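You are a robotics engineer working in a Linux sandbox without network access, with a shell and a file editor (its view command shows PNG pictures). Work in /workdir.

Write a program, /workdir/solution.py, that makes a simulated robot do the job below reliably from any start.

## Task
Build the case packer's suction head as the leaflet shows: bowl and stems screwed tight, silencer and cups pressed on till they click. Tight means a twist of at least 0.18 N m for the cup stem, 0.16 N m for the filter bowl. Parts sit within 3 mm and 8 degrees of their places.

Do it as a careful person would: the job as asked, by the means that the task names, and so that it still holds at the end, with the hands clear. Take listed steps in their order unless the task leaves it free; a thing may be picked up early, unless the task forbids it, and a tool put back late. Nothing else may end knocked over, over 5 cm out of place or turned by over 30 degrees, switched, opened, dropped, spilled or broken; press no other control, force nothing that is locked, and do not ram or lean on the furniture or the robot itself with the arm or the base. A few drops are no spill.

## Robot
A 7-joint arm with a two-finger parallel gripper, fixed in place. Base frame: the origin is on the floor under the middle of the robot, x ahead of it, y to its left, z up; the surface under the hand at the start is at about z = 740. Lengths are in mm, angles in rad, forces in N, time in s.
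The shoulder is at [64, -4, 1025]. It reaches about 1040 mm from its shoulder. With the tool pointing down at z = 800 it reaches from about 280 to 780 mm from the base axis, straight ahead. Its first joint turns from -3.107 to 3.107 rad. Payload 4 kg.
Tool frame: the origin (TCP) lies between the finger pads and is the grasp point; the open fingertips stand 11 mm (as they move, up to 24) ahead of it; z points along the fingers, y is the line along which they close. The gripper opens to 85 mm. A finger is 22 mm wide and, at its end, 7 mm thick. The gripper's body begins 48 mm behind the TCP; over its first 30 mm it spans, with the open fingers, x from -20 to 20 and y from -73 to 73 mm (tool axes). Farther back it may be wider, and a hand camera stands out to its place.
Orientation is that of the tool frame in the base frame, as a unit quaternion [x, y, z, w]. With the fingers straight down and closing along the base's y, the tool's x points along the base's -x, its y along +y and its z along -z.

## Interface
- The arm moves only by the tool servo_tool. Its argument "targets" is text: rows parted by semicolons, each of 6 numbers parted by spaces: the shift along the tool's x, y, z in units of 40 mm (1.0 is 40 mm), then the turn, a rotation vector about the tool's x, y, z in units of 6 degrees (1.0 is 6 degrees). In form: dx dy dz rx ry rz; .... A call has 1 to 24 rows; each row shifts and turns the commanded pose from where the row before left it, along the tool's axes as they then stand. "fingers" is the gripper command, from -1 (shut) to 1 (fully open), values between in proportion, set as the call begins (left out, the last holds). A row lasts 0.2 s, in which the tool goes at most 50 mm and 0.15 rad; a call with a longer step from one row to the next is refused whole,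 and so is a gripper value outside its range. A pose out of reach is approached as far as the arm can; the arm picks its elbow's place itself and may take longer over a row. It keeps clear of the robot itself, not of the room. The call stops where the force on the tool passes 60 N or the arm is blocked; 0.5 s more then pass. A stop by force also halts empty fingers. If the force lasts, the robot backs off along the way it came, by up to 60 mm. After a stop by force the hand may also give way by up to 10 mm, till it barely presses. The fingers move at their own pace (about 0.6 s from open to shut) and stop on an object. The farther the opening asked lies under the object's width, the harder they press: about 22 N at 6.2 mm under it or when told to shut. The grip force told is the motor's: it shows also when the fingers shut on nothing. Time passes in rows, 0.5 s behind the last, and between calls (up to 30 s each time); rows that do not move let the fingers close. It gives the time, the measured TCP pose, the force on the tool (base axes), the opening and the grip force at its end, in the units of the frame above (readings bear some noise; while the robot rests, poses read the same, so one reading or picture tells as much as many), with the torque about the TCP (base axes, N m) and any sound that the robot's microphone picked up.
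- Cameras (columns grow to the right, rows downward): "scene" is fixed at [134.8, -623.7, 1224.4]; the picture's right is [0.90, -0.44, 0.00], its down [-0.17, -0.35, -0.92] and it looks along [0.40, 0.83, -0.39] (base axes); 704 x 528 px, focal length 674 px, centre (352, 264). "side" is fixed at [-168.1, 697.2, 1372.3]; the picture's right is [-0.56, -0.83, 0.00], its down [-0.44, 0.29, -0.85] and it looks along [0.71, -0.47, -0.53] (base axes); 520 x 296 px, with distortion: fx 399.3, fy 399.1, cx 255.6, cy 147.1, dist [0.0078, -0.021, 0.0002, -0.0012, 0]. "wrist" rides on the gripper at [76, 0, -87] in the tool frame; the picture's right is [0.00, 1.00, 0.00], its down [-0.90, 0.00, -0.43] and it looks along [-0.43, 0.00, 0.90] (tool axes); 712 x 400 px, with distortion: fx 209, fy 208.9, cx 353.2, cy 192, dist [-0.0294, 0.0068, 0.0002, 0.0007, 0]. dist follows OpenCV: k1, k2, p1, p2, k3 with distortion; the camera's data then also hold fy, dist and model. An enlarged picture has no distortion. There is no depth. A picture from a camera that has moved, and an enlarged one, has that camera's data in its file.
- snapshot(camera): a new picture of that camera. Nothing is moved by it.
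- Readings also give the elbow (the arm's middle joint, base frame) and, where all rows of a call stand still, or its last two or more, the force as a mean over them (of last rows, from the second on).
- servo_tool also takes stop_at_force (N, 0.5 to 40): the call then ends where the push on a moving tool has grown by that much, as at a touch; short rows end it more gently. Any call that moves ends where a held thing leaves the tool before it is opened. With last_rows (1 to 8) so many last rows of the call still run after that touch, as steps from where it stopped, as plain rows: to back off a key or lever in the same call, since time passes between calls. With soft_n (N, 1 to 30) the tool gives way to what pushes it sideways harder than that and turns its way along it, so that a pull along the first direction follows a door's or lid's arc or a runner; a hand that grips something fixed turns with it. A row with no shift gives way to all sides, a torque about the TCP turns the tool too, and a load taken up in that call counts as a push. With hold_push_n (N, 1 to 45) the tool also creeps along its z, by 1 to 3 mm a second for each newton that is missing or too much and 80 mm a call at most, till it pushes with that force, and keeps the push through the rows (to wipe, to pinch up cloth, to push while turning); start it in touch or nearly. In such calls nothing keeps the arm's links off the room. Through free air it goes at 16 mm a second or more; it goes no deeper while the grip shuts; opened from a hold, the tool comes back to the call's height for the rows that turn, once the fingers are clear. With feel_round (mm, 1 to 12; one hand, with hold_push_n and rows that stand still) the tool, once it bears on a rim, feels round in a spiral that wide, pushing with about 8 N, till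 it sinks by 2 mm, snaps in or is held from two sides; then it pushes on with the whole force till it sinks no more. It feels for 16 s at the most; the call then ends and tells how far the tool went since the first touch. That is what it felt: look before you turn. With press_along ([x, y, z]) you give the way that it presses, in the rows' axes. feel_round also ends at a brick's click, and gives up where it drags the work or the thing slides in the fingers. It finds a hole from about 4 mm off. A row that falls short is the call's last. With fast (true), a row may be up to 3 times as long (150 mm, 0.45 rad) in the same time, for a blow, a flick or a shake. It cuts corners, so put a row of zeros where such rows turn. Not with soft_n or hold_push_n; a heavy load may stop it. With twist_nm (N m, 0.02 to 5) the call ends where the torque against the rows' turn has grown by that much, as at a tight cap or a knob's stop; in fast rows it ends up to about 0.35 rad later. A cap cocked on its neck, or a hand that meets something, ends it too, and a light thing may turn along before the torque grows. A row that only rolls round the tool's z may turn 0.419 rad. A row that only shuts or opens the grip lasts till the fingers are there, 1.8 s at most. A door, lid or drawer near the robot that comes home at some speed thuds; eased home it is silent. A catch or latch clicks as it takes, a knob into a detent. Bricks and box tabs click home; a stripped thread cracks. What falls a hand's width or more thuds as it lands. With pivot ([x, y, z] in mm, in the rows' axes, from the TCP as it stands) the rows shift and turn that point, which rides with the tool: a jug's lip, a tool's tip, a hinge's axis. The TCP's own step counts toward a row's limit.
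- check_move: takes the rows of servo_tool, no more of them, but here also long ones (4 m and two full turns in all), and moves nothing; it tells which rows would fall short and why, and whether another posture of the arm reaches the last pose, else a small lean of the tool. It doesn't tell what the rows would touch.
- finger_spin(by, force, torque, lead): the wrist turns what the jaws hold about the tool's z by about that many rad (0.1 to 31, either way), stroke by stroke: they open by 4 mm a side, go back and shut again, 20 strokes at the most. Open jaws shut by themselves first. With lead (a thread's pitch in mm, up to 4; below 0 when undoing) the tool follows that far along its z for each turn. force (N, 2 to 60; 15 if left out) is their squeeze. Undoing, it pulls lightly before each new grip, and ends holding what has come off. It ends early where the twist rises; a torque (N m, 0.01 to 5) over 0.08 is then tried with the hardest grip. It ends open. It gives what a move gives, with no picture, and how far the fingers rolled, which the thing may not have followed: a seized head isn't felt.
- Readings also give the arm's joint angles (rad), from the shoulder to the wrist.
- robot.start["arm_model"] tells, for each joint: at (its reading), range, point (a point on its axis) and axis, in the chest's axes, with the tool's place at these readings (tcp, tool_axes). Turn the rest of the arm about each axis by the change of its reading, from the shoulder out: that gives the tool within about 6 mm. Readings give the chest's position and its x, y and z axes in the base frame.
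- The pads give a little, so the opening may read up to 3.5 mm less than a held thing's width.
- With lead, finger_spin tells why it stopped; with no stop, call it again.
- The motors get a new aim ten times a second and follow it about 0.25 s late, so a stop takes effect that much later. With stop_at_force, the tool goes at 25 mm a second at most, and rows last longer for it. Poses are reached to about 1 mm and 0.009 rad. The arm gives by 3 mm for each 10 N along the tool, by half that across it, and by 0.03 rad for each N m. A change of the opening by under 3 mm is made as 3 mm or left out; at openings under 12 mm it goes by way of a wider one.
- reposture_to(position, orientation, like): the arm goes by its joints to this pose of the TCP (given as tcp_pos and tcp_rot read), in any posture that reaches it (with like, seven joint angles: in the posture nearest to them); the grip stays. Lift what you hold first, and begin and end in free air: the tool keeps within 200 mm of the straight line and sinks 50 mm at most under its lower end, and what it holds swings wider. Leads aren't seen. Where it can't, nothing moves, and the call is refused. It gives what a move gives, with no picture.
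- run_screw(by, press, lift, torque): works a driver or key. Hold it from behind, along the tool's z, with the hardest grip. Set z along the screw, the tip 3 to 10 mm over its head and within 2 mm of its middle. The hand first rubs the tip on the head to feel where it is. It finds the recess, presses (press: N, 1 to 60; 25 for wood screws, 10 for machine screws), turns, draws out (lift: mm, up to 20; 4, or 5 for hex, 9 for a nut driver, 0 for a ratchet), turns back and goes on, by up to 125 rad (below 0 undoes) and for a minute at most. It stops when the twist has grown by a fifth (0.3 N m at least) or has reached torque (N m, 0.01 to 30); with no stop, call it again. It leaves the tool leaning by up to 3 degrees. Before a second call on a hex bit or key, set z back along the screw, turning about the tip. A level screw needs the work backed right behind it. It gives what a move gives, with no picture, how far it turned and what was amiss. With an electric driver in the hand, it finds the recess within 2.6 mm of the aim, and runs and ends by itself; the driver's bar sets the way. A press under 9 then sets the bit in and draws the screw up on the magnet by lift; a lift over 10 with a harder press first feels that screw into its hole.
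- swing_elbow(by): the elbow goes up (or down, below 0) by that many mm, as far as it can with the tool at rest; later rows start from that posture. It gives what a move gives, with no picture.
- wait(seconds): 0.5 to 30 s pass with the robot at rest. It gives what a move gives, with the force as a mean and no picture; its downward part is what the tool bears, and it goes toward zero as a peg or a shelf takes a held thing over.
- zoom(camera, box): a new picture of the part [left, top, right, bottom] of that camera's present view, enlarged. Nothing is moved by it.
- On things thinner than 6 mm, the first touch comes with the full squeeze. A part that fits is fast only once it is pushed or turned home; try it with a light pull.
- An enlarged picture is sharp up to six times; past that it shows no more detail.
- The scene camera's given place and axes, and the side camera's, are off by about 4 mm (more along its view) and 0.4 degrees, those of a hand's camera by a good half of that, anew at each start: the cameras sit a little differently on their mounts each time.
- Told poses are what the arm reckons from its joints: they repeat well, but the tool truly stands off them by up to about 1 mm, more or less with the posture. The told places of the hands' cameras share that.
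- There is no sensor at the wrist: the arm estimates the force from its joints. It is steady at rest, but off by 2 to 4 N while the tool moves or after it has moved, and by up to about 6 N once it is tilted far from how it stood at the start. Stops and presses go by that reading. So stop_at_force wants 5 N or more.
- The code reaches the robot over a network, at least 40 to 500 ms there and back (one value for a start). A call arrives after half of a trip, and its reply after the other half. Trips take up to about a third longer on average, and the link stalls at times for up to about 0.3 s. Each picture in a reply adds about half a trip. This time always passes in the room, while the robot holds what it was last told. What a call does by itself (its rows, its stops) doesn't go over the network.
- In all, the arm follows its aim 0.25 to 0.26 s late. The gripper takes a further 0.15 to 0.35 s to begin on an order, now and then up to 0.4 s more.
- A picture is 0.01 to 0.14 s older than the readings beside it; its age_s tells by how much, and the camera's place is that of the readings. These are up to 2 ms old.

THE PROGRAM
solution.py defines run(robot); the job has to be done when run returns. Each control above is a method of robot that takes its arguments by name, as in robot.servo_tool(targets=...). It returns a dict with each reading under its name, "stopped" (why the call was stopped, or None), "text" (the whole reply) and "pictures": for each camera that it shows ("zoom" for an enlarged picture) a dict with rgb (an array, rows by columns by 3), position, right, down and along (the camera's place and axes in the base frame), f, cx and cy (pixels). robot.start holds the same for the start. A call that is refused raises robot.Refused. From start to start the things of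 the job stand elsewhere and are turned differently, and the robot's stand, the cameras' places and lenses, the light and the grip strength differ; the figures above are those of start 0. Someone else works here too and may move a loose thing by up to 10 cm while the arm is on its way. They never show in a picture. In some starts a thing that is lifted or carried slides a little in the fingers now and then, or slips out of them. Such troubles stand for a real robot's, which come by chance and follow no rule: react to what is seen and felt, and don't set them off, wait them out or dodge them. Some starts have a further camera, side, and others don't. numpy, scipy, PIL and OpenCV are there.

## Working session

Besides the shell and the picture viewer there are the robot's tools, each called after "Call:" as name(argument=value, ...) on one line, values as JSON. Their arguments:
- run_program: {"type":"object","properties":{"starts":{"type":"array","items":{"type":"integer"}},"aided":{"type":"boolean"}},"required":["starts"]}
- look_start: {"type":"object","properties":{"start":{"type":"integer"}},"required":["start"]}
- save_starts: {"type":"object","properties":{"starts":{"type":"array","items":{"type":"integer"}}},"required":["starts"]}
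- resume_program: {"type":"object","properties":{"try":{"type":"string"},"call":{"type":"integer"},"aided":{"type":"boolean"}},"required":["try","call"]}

Start 0 reads:
clock: 0.0
tcp_pos: [320.1, 290.8, 1049.1]
tcp_rot: [-0.001, 1.0, 0.0, 0.0]
contact_force: [0.0, 0.0, 0.0]
wrist_torque: [0.0, 0.0, 0.0]
grip_width: 85.2
grasp_force: 0.1
joint angles: [0.764, 0.208, -0.093, 1.616, 0.019, 1.319, 2.285]
elbow: [126.1, 56.1, 1437.1]
chest position: [0.1, -0.2, 1024.6]
chest axes: [[1.0, 0.0, 0.0], [0.0, 1.0, 0.0], [0.0, 0.0, 1.0]]
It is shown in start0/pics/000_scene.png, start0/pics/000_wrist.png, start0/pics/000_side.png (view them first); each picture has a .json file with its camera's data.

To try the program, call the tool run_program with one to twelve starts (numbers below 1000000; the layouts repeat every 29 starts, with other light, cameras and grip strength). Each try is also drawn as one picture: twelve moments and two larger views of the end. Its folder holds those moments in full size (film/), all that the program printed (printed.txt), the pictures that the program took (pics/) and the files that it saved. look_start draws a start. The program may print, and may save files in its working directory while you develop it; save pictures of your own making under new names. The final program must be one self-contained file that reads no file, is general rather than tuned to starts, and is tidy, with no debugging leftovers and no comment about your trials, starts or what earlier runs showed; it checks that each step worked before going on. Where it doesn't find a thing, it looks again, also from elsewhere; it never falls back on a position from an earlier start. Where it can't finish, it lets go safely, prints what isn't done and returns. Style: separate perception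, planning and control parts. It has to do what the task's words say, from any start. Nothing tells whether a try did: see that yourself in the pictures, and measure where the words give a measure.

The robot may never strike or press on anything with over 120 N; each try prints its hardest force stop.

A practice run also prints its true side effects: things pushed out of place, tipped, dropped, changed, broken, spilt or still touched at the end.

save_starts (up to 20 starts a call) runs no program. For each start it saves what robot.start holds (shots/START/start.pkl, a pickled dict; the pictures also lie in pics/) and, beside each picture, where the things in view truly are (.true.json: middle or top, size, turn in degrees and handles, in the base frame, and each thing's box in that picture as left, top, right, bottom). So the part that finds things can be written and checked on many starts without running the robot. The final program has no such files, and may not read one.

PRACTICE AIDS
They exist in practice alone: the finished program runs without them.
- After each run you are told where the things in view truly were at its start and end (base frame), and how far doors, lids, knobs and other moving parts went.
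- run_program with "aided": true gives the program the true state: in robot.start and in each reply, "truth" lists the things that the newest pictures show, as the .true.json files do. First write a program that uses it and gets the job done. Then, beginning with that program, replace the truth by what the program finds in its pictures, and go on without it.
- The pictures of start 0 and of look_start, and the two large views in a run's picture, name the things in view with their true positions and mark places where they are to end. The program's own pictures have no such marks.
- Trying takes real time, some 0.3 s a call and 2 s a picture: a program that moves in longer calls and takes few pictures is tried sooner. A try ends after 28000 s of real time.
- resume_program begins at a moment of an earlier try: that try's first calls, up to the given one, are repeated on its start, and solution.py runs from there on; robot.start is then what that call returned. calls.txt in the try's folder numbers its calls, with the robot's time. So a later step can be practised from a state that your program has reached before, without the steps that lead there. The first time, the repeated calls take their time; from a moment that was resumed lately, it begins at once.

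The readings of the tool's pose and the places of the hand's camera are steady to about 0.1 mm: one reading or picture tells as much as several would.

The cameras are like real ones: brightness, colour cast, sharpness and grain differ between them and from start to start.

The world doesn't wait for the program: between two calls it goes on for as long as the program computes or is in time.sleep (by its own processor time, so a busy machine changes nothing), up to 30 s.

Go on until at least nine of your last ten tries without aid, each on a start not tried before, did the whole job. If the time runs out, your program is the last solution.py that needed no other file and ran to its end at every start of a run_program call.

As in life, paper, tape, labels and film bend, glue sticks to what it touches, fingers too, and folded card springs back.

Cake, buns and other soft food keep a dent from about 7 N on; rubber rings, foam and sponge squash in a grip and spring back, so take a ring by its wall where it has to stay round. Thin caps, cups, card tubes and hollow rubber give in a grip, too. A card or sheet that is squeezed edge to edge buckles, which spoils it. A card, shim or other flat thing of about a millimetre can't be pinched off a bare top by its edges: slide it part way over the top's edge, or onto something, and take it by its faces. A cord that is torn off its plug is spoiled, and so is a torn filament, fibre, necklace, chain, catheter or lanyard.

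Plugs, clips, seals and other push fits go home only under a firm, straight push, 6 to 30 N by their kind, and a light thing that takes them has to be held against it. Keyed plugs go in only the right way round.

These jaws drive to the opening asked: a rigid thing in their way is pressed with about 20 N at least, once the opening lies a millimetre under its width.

```bash
cd /workdir; ls -laR . | head -50; for f in start0/pics/*.json; do echo $f; cat $f; echo; done; nproc; free -g; python3 -c "import sys,numpy,scipy,cv2,PIL;print(sys.version,numpy.__version__,scipy.__version__,cv2.__version__,PIL.__version__)"; pip list 2>/dev/null
```

```text
.:
total 16
drwxr-xr-x  4 agent agent 4096 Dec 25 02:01 .
drwxr-xr-x 22 root  root  4096 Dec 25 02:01 ..
drwxr-xr-x  2 agent agent 4096 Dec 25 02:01 pics
drwxr-xr-x  3 agent agent 4096 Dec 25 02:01 start0

./pics:
total 8
drwxr-xr-x 2 agent agent 4096 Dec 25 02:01 .
drwxr-xr-x 4 agent agent 4096 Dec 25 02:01 ..

./start0:
total 12
drwxr-xr-x 3 agent agent 4096 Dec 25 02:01 .
drwxr-xr-x 4 agent agent 4096 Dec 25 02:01 ..
drwxr-xr-x 2 agent agent 4096 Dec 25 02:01 pics

./start0/pics:
total 1164
drwxr-xr-x 2 agent agent   4096 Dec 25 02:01 .
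drwxr-xr-x 3 agent agent   4096 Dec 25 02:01 ..
-rw-r--r-- 1 agent agent    197 Jan  1  1970 000_scene.json
-rw-r--r-- 1 agent agent 558543 Jan  1  1970 000_scene.png
-rw-r--r-- 1 agent agent    275 Jan  1  1970 000_side.json
-rw-r--r-- 1 agent agent 232020 Jan  1  1970 000_side.png
-rw-r--r-- 1 agent agent    271 Jan  1  1970 000_wrist.json
-rw-r--r-- 1 agent agent 376793 Jan  1  1970 000_wrist.png
start0/pics/000_scene.json
{"position": [134.8, -623.7, 1224.4], "right": [0.8989, -0.4382, 0.0], "down": [-0.1729, -0.3547, -0.9188], "along": [0.4027, 0.8259, -0.3946], "f": 673.6, "cx": 352.0, "cy": 264.0, "age_s": 0.037}
start0/pics/000_side.json
{"position": [-168.1, 697.2, 1372.3], "right": [-0.556, -0.8312, 0.0], "down": [-0.4366, 0.2921, -0.8509], "along": [0.7072, -0.4731, -0.5253], "f": 399.3, "cx": 255.6, "cy": 147.1, "fy": 399.1, "dist": [0.0078, -0.021, 0.0002, -0.0012, 0], "model": "radial", "age_s": 0.037}
start0/pics/000_wrist.json
{"position": [243.7, 291.0, 1134.9], "right": [-0.0002, 1.0, -0.0009], "down": [0.9024, 0.0005, 0.431], "along": [0.431, -0.0008, -0.9024], "f": 209.0, "cx": 353.2, "cy": 192.0, "fy": 208.9, "dist": [-0.0294, 0.0068, 0.0002, 0.0007, 0], "model": "radial", "age_s": 0.044}
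2
               total        used        free      shared  buff/cache   available
Mem:               3           0           3           0           0           3
Swap:              0           0           0
3.13.15 (main, Aug  5 2026, 12:25:43) [GCC 15.3.0] 2.3.5 1.16.1 4.12.0 12.3.0
```

View /workdir/start0/pics/000_scene.png

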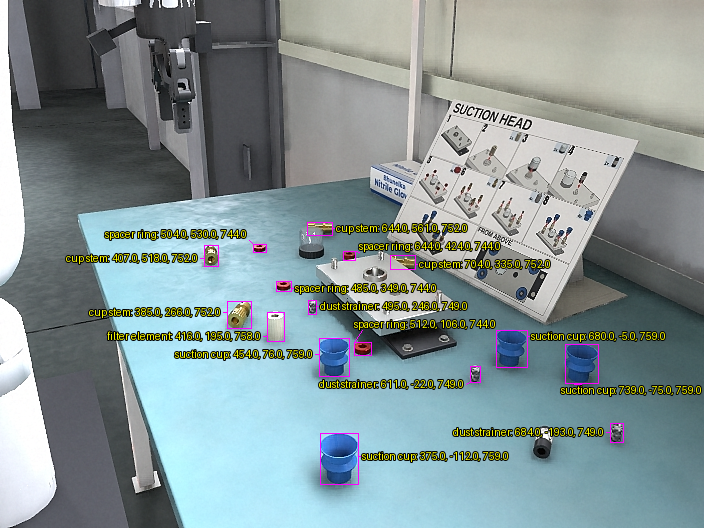

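View /workdir/start0/pics/000_wrist.png

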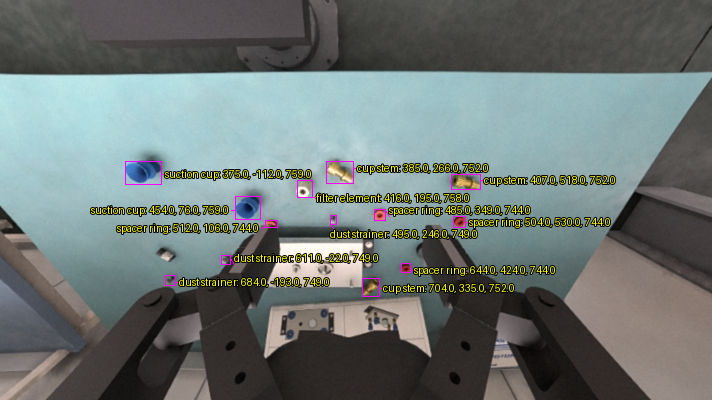

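View /workdir/start0/pics/000_side.png

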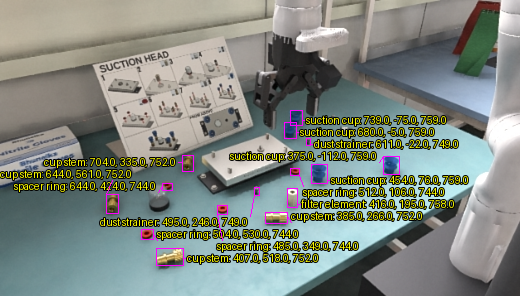

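Call:
save_starts(starts=[0,1,2,3,4,5,6,7,8,9,10,11,12,13,14,15,16,17,18,19])

```text
shots/0: start.pkl, pics/000_scene.true.json, pics/000_wrist.true.json, pics/000_side.true.json
shots/1: start.pkl, pics/000_scene.true.json, pics/000_wrist.true.json, pics/000_side.true.json
shots/2: start.pkl, pics/000_scene.true.json, pics/000_wrist.true.json, pics/000_side.true.json
shots/3: start.pkl, pics/000_scene.true.json, pics/000_wrist.true.json, pics/000_side.true.json
shots/4: start.pkl, pics/000_scene.true.json, pics/000_wrist.true.json, pics/000_side.true.json
shots/5: start.pkl, pics/000_scene.true.json, pics/000_wrist.true.json, pics/000_side.true.json
shots/6: start.pkl, pics/000_scene.true.json, pics/000_wrist.true.json, pics/000_side.true.json
shots/7: start.pkl, pics/000_scene.true.json, pics/000_wrist.true.json, pics/000_side.true.json
shots/8: start.pkl, pics/000_scene.true.json, pics/000_wrist.true.json, pics/000_side.true.json
shots/9: start.pkl, pics/000_scene.true.json, pics/000_wrist.true.json, pics/000_side.true.json
shots/10: start.pkl, pics/000_scene.true.json, pics/000_wrist.true.json, pics/000_side.true.json
shots/11: start.pkl, pics/000_scene.true.json, pics/000_wrist.true.json, pics/000_side.true.json
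shots/12: start.pkl, pics/000_scene.true.json, pics/000_wrist.true.json, pics/000_side.true.json
shots/13: start.pkl, pics/000_scene.true.json, pics/000_wrist.true.json, pics/000_side.true.json
shots/14: start.pkl, pics/000_scene.true.json, pics/000_wrist.true.json, pics/000_side.true.json
shots/15: start.pkl, pics/000_scene.true.json, pics/000_wrist.true.json, pics/000_side.true.json
shots/16: start.pkl, pics/000_scene.true.json, pics/000_wrist.true.json, pics/000_side.true.json
shots/17: start.pkl, pics/000_scene.true.json, pics/000_wrist.true.json, pics/000_side.true.json
shots/18: start.pkl, pics/000_scene.true.json, pics/000_wrist.true.json, pics/000_side.true.json
shots/19: start.pkl, pics/000_scene.true.json, pics/000_wrist.true.json, pics/000_side.true.json
```

```bash
cd /workdir; cat > solution.py <<'E'
import numpy as np, pickle
def run(robot):
    s=robot.start
    for k,v in s.items():
        if k!='pictures': print(k, v)
    r=robot.zoom(camera='scene', box=[385,90,645,330])
    print(r['text'])
    for b in ([430,100,550,190],[520,120,640,210],[400,160,520,250],[500,180,620,270],[440,220,580,325],[300,240,470,365],[490,400,640,480],[280,210,360,270]):
        r=robot.zoom(camera='scene', box=b)
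    print({k:(v.shape if hasattr(v,'shape') else v) for k,v in r['pictures']['zoom'].items()})
E
```

```text
(no output)
```

Call:
run_program(starts=[0], aided=true)

```text
start 0: the program ran to its end; ended at 2 s after 9 calls; force stops 0; side effects: none; picture: runs/002_start0/film.png
truly, at the start (base frame, mm): spacer ring middle [504.0, 530.0, 744.0], turned 94.0 degrees; dust strainer middle [684.0, -193.0, 749.0], turned 37.0 degrees; spacer ring middle [644.0, 424.0, 744.0], turned -30.0 degrees; dust strainer middle [495.0, 246.0, 749.0], turned 87.0 degrees; spacer ring middle [485.0, 349.0, 744.0], turned 152.0 degrees; dust strainer middle [611.0, -22.0, 749.0], turned 66.0 degrees; spacer ring middle [512.0, 106.0, 744.0], turned 154.0 degrees; filter element middle [416.0, 195.0, 758.0], turned 39.0 degrees; cup stem middle [704.0, 335.0, 752.0], turned 56.0 degrees; suction cup middle [375.0, -112.0, 759.0], turned 160.0 degrees; cup stem middle [644.0, 561.0, 752.0], turned 69.0 degrees; suction cup middle [680.0, -5.0, 759.0], turned 104.0 degrees; cup stem middle [385.0, 266.0, 752.0], turned 145.0 degrees; suction cup middle [454.0, 76.0, 759.0], turned 177.0 degrees; cup stem middle [407.0, 518.0, 752.0], turned 166.0 degrees; suction cup middle [739.0, -75.0, 759.0], turned -21.0 degrees
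truly, at the end (base frame, mm): spacer ring middle [504.0, 530.0, 744.0], turned 94.0 degrees; dust strainer middle [684.0, -193.0, 749.0], turned 37.0 degrees; spacer ring middle [644.0, 424.0, 744.0], turned -30.0 degrees; dust strainer middle [495.0, 246.0, 749.0], turned 87.0 degrees; spacer ring middle [485.0, 349.0, 744.0], turned 152.0 degrees; dust strainer middle [611.0, -22.0, 749.0], turned 66.0 degrees; spacer ring middle [512.0, 106.0, 744.0], turned 154.0 degrees; filter element middle [416.0, 195.0, 758.0], turned 39.0 degrees; cup stem middle [704.0, 335.0, 752.0], turned 56.0 degrees; suction cup middle [375.0, -112.0, 759.0], turned 160.0 degrees; cup stem middle [644.0, 561.0, 752.0], turned 69.0 degrees; suction cup middle [680.0, -5.0, 759.0], turned 104.0 degrees; cup stem middle [385.0, 266.0, 752.0], turned 145.0 degrees; suction cup middle [454.0, 76.0, 759.0], turned 177.0 degrees; cup stem middle [407.0, 518.0, 752.0], turned 166.0 degrees; suction cup middle [739.0, -75.0, 759.0], turned -21.0 degrees
}, {'name': 'dust strainer', 'centre': [611.0, -22.0, 749.0], 'size': [12.0, 12.0, 19.0], 'yaw': 66.0, 'tilt': 0, 'foot_top_z': [740.0, 759.0]}, {'name': 'spacer ring', 'centre': [512.0, 106.0, 744.0], 'size': [24.0, 23.0, 8.0], 'yaw': 154.0, 'tilt': 0, 'foot_top_z': [740.0, 748.0]}, {'name': 'filter element', 'centre': [416.0, 195.0, 758.0], 'size': [24.0, 23.0, 36.0], 'yaw': 39.0, 'tilt': 0, 'foot_top_z': [740.0, 776.0]}, {'name': 'cup stem', 'centre': [704.0, 335.0, 752.0], 'size': [26.0, 25.0, 50.0], 'yaw': 56.0, 'tilt': 91, 'foot_top_z': [739.0, 765.0]}, {'name': 'suction cup', 'centre': [375.0, -112.0, 759.0], 'size': [40.0, 38.0, 39.0], 'yaw': 160.0, 'tilt': 0, 'foot_top_z': [740.0, 779.0]}, {'name': 'cup stem', 'centre': [644.0, 561.0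, 752.0], 'size': [26.0, 25.0, 50.0], 'yaw': 69.0, 'tilt': 91, 'foot_top_z': [739.0, 765.0]}, {'name': 'suction cup', 'centre': [680.0, -5.0, 759.0], 'size': [40.0, 38.0, 39.0], 'yaw': 104.0, 'tilt': 0, 'foot_top_z': [740.0, 779.0]}, {'name': 'cup stem', 'centre': [385.0, 266.0, 752.0], 'size': [26.0, 25.0, 50.0], 'yaw': 145.0, 'tilt': 91, 'foot_top_z': [739.0, 765.0]}, {'name': 'suction cup', 'centre': [454.0, 76.0, 759.0], 'size': [40.0, 38.0, 39.0], 'yaw': 177.0, 'tilt': 0, 'foot_top_z': [740.0, 779.0]}, {'name': 'cup stem', 'centre': [407.0, 518.0, 752.0], 'size': [26.0, 25.0, 50.0], 'yaw': 166.0, 'tilt': 91, 'foot_top_z': [739.0, 765.0]}, {'name': 'suction cup', 'centre': [739.0, -75.0, 759.0], 'size': [40.0, 38.0, 39.0], 'yaw': -21.0, 'tilt': 0, 'foot_top_z': [740.0, 779.0]}]
arm_model {'at': [0.76358, 0.20752, -0.09233, 1.61583, 0.01972, 1.31877, 2.28394], 'range': [[-3.05433, 3.05433], [-2.19911, 2.19911], [-3.05433, 3.05433], [0.03491, 2.53073], [-3.05433, 3.05433], [-2.04204, 2.04204], [-3.05433, 3.05433]], 'point': [[60.0, 0.0, -128.4], [63.7, -3.9, 0.0], [99.4, 21.5, 205.9], [126.0, 55.7, 411.8], [253.0, 212.7, 360.0], [319.9, 290.5, 333.7], [319.8, 290.6, 166.2]], 'axis': [[0.0, 0.0, 1.0], [-0.6915, 0.7224, 0.0], [-0.1489, -0.1425, -0.9785], [-0.7538, 0.6569, 0.019], [-0.6327, -0.7332, 0.2491], [-0.7571, 0.6533, -0.0001], [-0.0003, -0.0001, 1.0]], 'slides': [False, False, False, False, False, False, False], 'tcp': [319.9, 290.6, 24.2], 'tool_axes': [[-1.0, -0.0012, -0.0003], [-0.0012, 1.0, 0.0001], [0.0003, 0.0001, -1.0]]}
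2.20 times; it has an f, cx and cy of its own
{'position': (3,), 'right': (3,), 'down': (3,), 'along': (3,), 'f': 5927.4, 'cx': 633.6, 'cy': 475.2, 'age_s': 0.043, 'rgb': (528, 704, 3)}
```

```bash
cd /workdir; ls -R runs/002_start0 | head -60; cat runs/002_start0/printed.txt | cut -c1-1500; cat runs/002_start0/calls.txt; cat shots/0/pics/000_scene.true.json | head -c 1500
```

```text
runs/002_start0:
calls.txt
film
film.png
pics
printed.txt
solution.py

runs/002_start0/film:
00_0s.png
01_0s.png
02_0s.png
03_0s.png
04_0s.png
05_0s.png
06_2s.png
07_2s.png
08_2s.png
09_2s.png
10_2s.png
11_2s.png

runs/002_start0/pics:
000_scene.json
000_scene.png
000_side.json
000_side.png
000_wrist.json
000_wrist.png
001_zoom.json
001_zoom.png
002_zoom.json
002_zoom.png
003_zoom.json
003_zoom.png
004_zoom.json
004_zoom.png
005_zoom.json
005_zoom.png
006_zoom.json
006_zoom.png
007_zoom.json
007_zoom.png
008_zoom.json
008_zoom.png
009_zoom.json
009_zoom.png
stopped None
text clock: 0.0
tcp_pos: [320.1, 290.8, 1049.1]
tcp_rot: [-0.001, 1.0, 0.0, 0.0]
contact_force: [0.0, 0.0, 0.0]
wrist_torque: [0.0, 0.0, 0.0]
grip_width: 85.2
grasp_force: 0.1
joint angles: [0.764, 0.208, -0.093, 1.616, 0.019, 1.319, 2.285]
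elbow: [126.1, 56.1, 1437.1]
chest position: [0.1, -0.2, 1024.6]
chest axes: [[1.0, 0.0, 0.0], [0.0, 1.0, 0.0], [0.0, 0.0, 1.0]]
clock 0.0
tcp_pos [320.1, 290.8, 1049.1]
tcp_rot [-0.001, 1.0, 0.0, 0.0]
contact_force [0.0, 0.0, 0.0]
wrist_torque [0.0, 0.0, 0.0]
grip_width 85.2
grasp_force 0.1
joint angles [0.764, 0.208, -0.093, 1.616, 0.019, 1.319, 2.285]
elbow [126.1, 56.1, 1437.1]
chest position [0.1, -0.2, 1024.6]
chest axes [[1.0, 0.0, 0.0], [0.0, 1.0, 0.0], [0.0, 0.0, 1.0]]
truth [{'name': 'spacer ring', 'centre': [504.0, 530.0, 744.0], 'size': [24.0, 23.0, 8.0], 'yaw': 94.0, 'tilt': 0, 'foot_top_z': [740.0, 748.0]}, {'name': 'dust strainer', 'centre': [684.0, -193.0, 749.0], 'size': [12.0, 12.0, 19.0], 'yaw': 37.0, 'tilt': 0, 'foot_top_z': [740.0, 759.0]}, {'name': 'spacer ring', 'centre': [644.0, 424.0, 744.0], 'size': [24.0, 23.0, 8.0], 'yaw': -30.0, 'tilt': 0, 'foot_top_z': [740.0, 748.0]}, {'name': 'dust strainer', 'centre': [495.0, 246.0, 749.0], 'size': [12.0, 12.0, 19.0], 'yaw': 87.0, 'tilt': 0, 'foot_top_z': [740.0, 759.0]}, {'name': 'spacer ring', 'centre': [485.0, 349.0, 744.0], 'size': [24.0, 23.0, 8.0], 'yaw': 152.0, 'tilt': 0, 'foot_top_z': [740.0, 748.0]}, {'name': 'dust strainer', 'centre': [611.0, -22.0, 749.0], 'size': [12.0, 12.0, 19.0], 'yaw': 66.0, 'tilt': 0, 'foot_top_z': [740.0, 759.0]}, {'name': 'spacer ring', 'centre': [512.0, 106.0, 744.0], 'size': [24.0, 23.0, 8.0], 'yaw': 154.0, 'tilt': 0, 'foot_top_z': [740.0, 748.0]}, {'name': 'filter element', 'centre': [416.0, 195.0, 758.0], 'size': [24.0, 23.0, 36.0], 'yaw': 39.0, 'tilt': 0, 'foot_top_z': [740.0, 776.0]}, {'name': 'cup stem', 'centre': [704.0, 335.0, 752.0], 'size': [26.0, 25.0, 50.0], 'yaw': 56.0, 'tilt': 91, 'foot_top_z': [739.0, 765.0]}, {'name': 'suction cup', 'centre': [375.0, -112.0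, 759.0], 'size': [40.0, 38.0, 39.0], 'yaw': 160.0, 'tilt': 0, 'foot_top_z': [740.0, 779.0]}, {'name': 'cup stem', 'centre': [644.0, 561.0, 752.0], 'size': [26.0, 25.0, 50.0], 'y
arm_model {'at': [0.76358, 0.20752, -0.09233, 1.61583, 0.01972, 1.31877, 2.28394], 'range': [[-3.05433, 3.05433], [-2.19911, 2.19911], [-3.05433, 3.05433], [0.03491, 2.53073], [-3.05433, 3.05433], [-2.04204, 2.04204], [-3.05433, 3.05433]], 'point': [[60.0, 0.0, -128.4], [63.7, -3.9, 0.0], [99.4, 21.5, 205.9], [126.0, 55.7, 411.8], [253.0, 212.7, 360.0], [319.9, 290.5, 333.7], [319.8, 290.6, 166.2]], 'axis': [[0.0, 0.0, 1.0], [-0.6915, 0.7224, 0.0], [-0.1489, -0.1425, -0.9785], [-0.7538, 0.6569, 0.019], [-0.6327, -0.7332, 0.2491], [-0.7571, 0.6533, -0.0001], [-0.0003, -0.0001, 1.0]], 'slides': [False, False, False, False, False, False, False], 'tcp': [319.9, 290.6, 24.2], 'tool_axes': [[-1.0, -0.0012, -0.0003], [-0.0012, 1.0, 0.0001], [0.0003, 0.0001, -1.0]]}
2.20 times; it has an f, cx and cy of its own
{'position': (3,), 'right': (3,), 'down': (3,), 'along': (3,), 'f': 5927.4, 'cx': 633.6, 'cy': 475.2, 'age_s': 0.043, 'rgb': (528, 704, 3)}
1 0.1 s zoom
2 0.3 s zoom
3 0.5 s zoom
4 0.7 s zoom
5 0.9 s zoom
6 1.1 s zoom
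7 1.3 s zoom
8 1.5 s zoom
9 1.7 s zoom
{"time_s": 0.0, "things": [{"name": "spacer ring", "centre": [504.0, 530.0, 744.0], "size": [24.0, 23.0, 8.0], "yaw": 94.0, "tilt": 0, "foot_top_z": [740.0, 748.0], "box": [253, 244, 266, 252]}, {"name": "dust strainer", "centre": [684.0, -193.0, 749.0], "size": [12.0, 12.0, 19.0], "yaw": 37.0, "tilt": 0, "foot_top_z": [740.0, 759.0], "box": [610, 423, 623, 442]}, {"name": "spacer ring", "centre": [644.0, 424.0, 744.0], "size": [24.0, 23.0, 8.0], "yaw": -30.0, "tilt": 0, "foot_top_z": [740.0, 748.0], "box": [343, 251, 355, 260]}, {"name": "dust strainer", "centre": [495.0, 246.0, 749.0], "size": [12.0, 12.0, 19.0], "yaw": 87.0, "tilt": 0, "foot_top_z": [740.0, 759.0], "box": [308, 300, 316, 314]}, {"name": "spacer ring", "centre": [485.0, 349.0, 744.0], "size": [24.0, 23.0, 8.0], "yaw": 152.0, "tilt": 0, "foot_top_z": [740.0, 748.0], "box": [276, 281, 291, 291]}, {"name": "dust strainer", "centre": [611.0, -22.0, 749.0], "size": [12.0, 12.0, 19.0], "yaw": 66.0, "tilt": 0, "foot_top_z": [740.0, 759.0], "box": [470, 366, 480, 382]}, {"name": "spacer ring", "centre": [512.0, 106.0, 744.0], "size": [24.0, 23.0, 8.0], "yaw": 154.0, "tilt": 0, "foot_top_z": [740.0, 748.0], "box": [354, 342, 371, 355]}, {"name": "filter element", "centre": [416.0, 195.0, 758.0], "size": [24.0, 23.0, 36.0], "yaw": 39.0, "tilt": 0, "foot_top_z": [740.0, 776.0], "box": [267, 312, 284, 341]}, {"name": "cup stem", "centre": [704.0, 335.0, 752.0], "size": [26.0, 25.0, 50.0], "yaw": 56.0, "tilt": 91, "foot
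```

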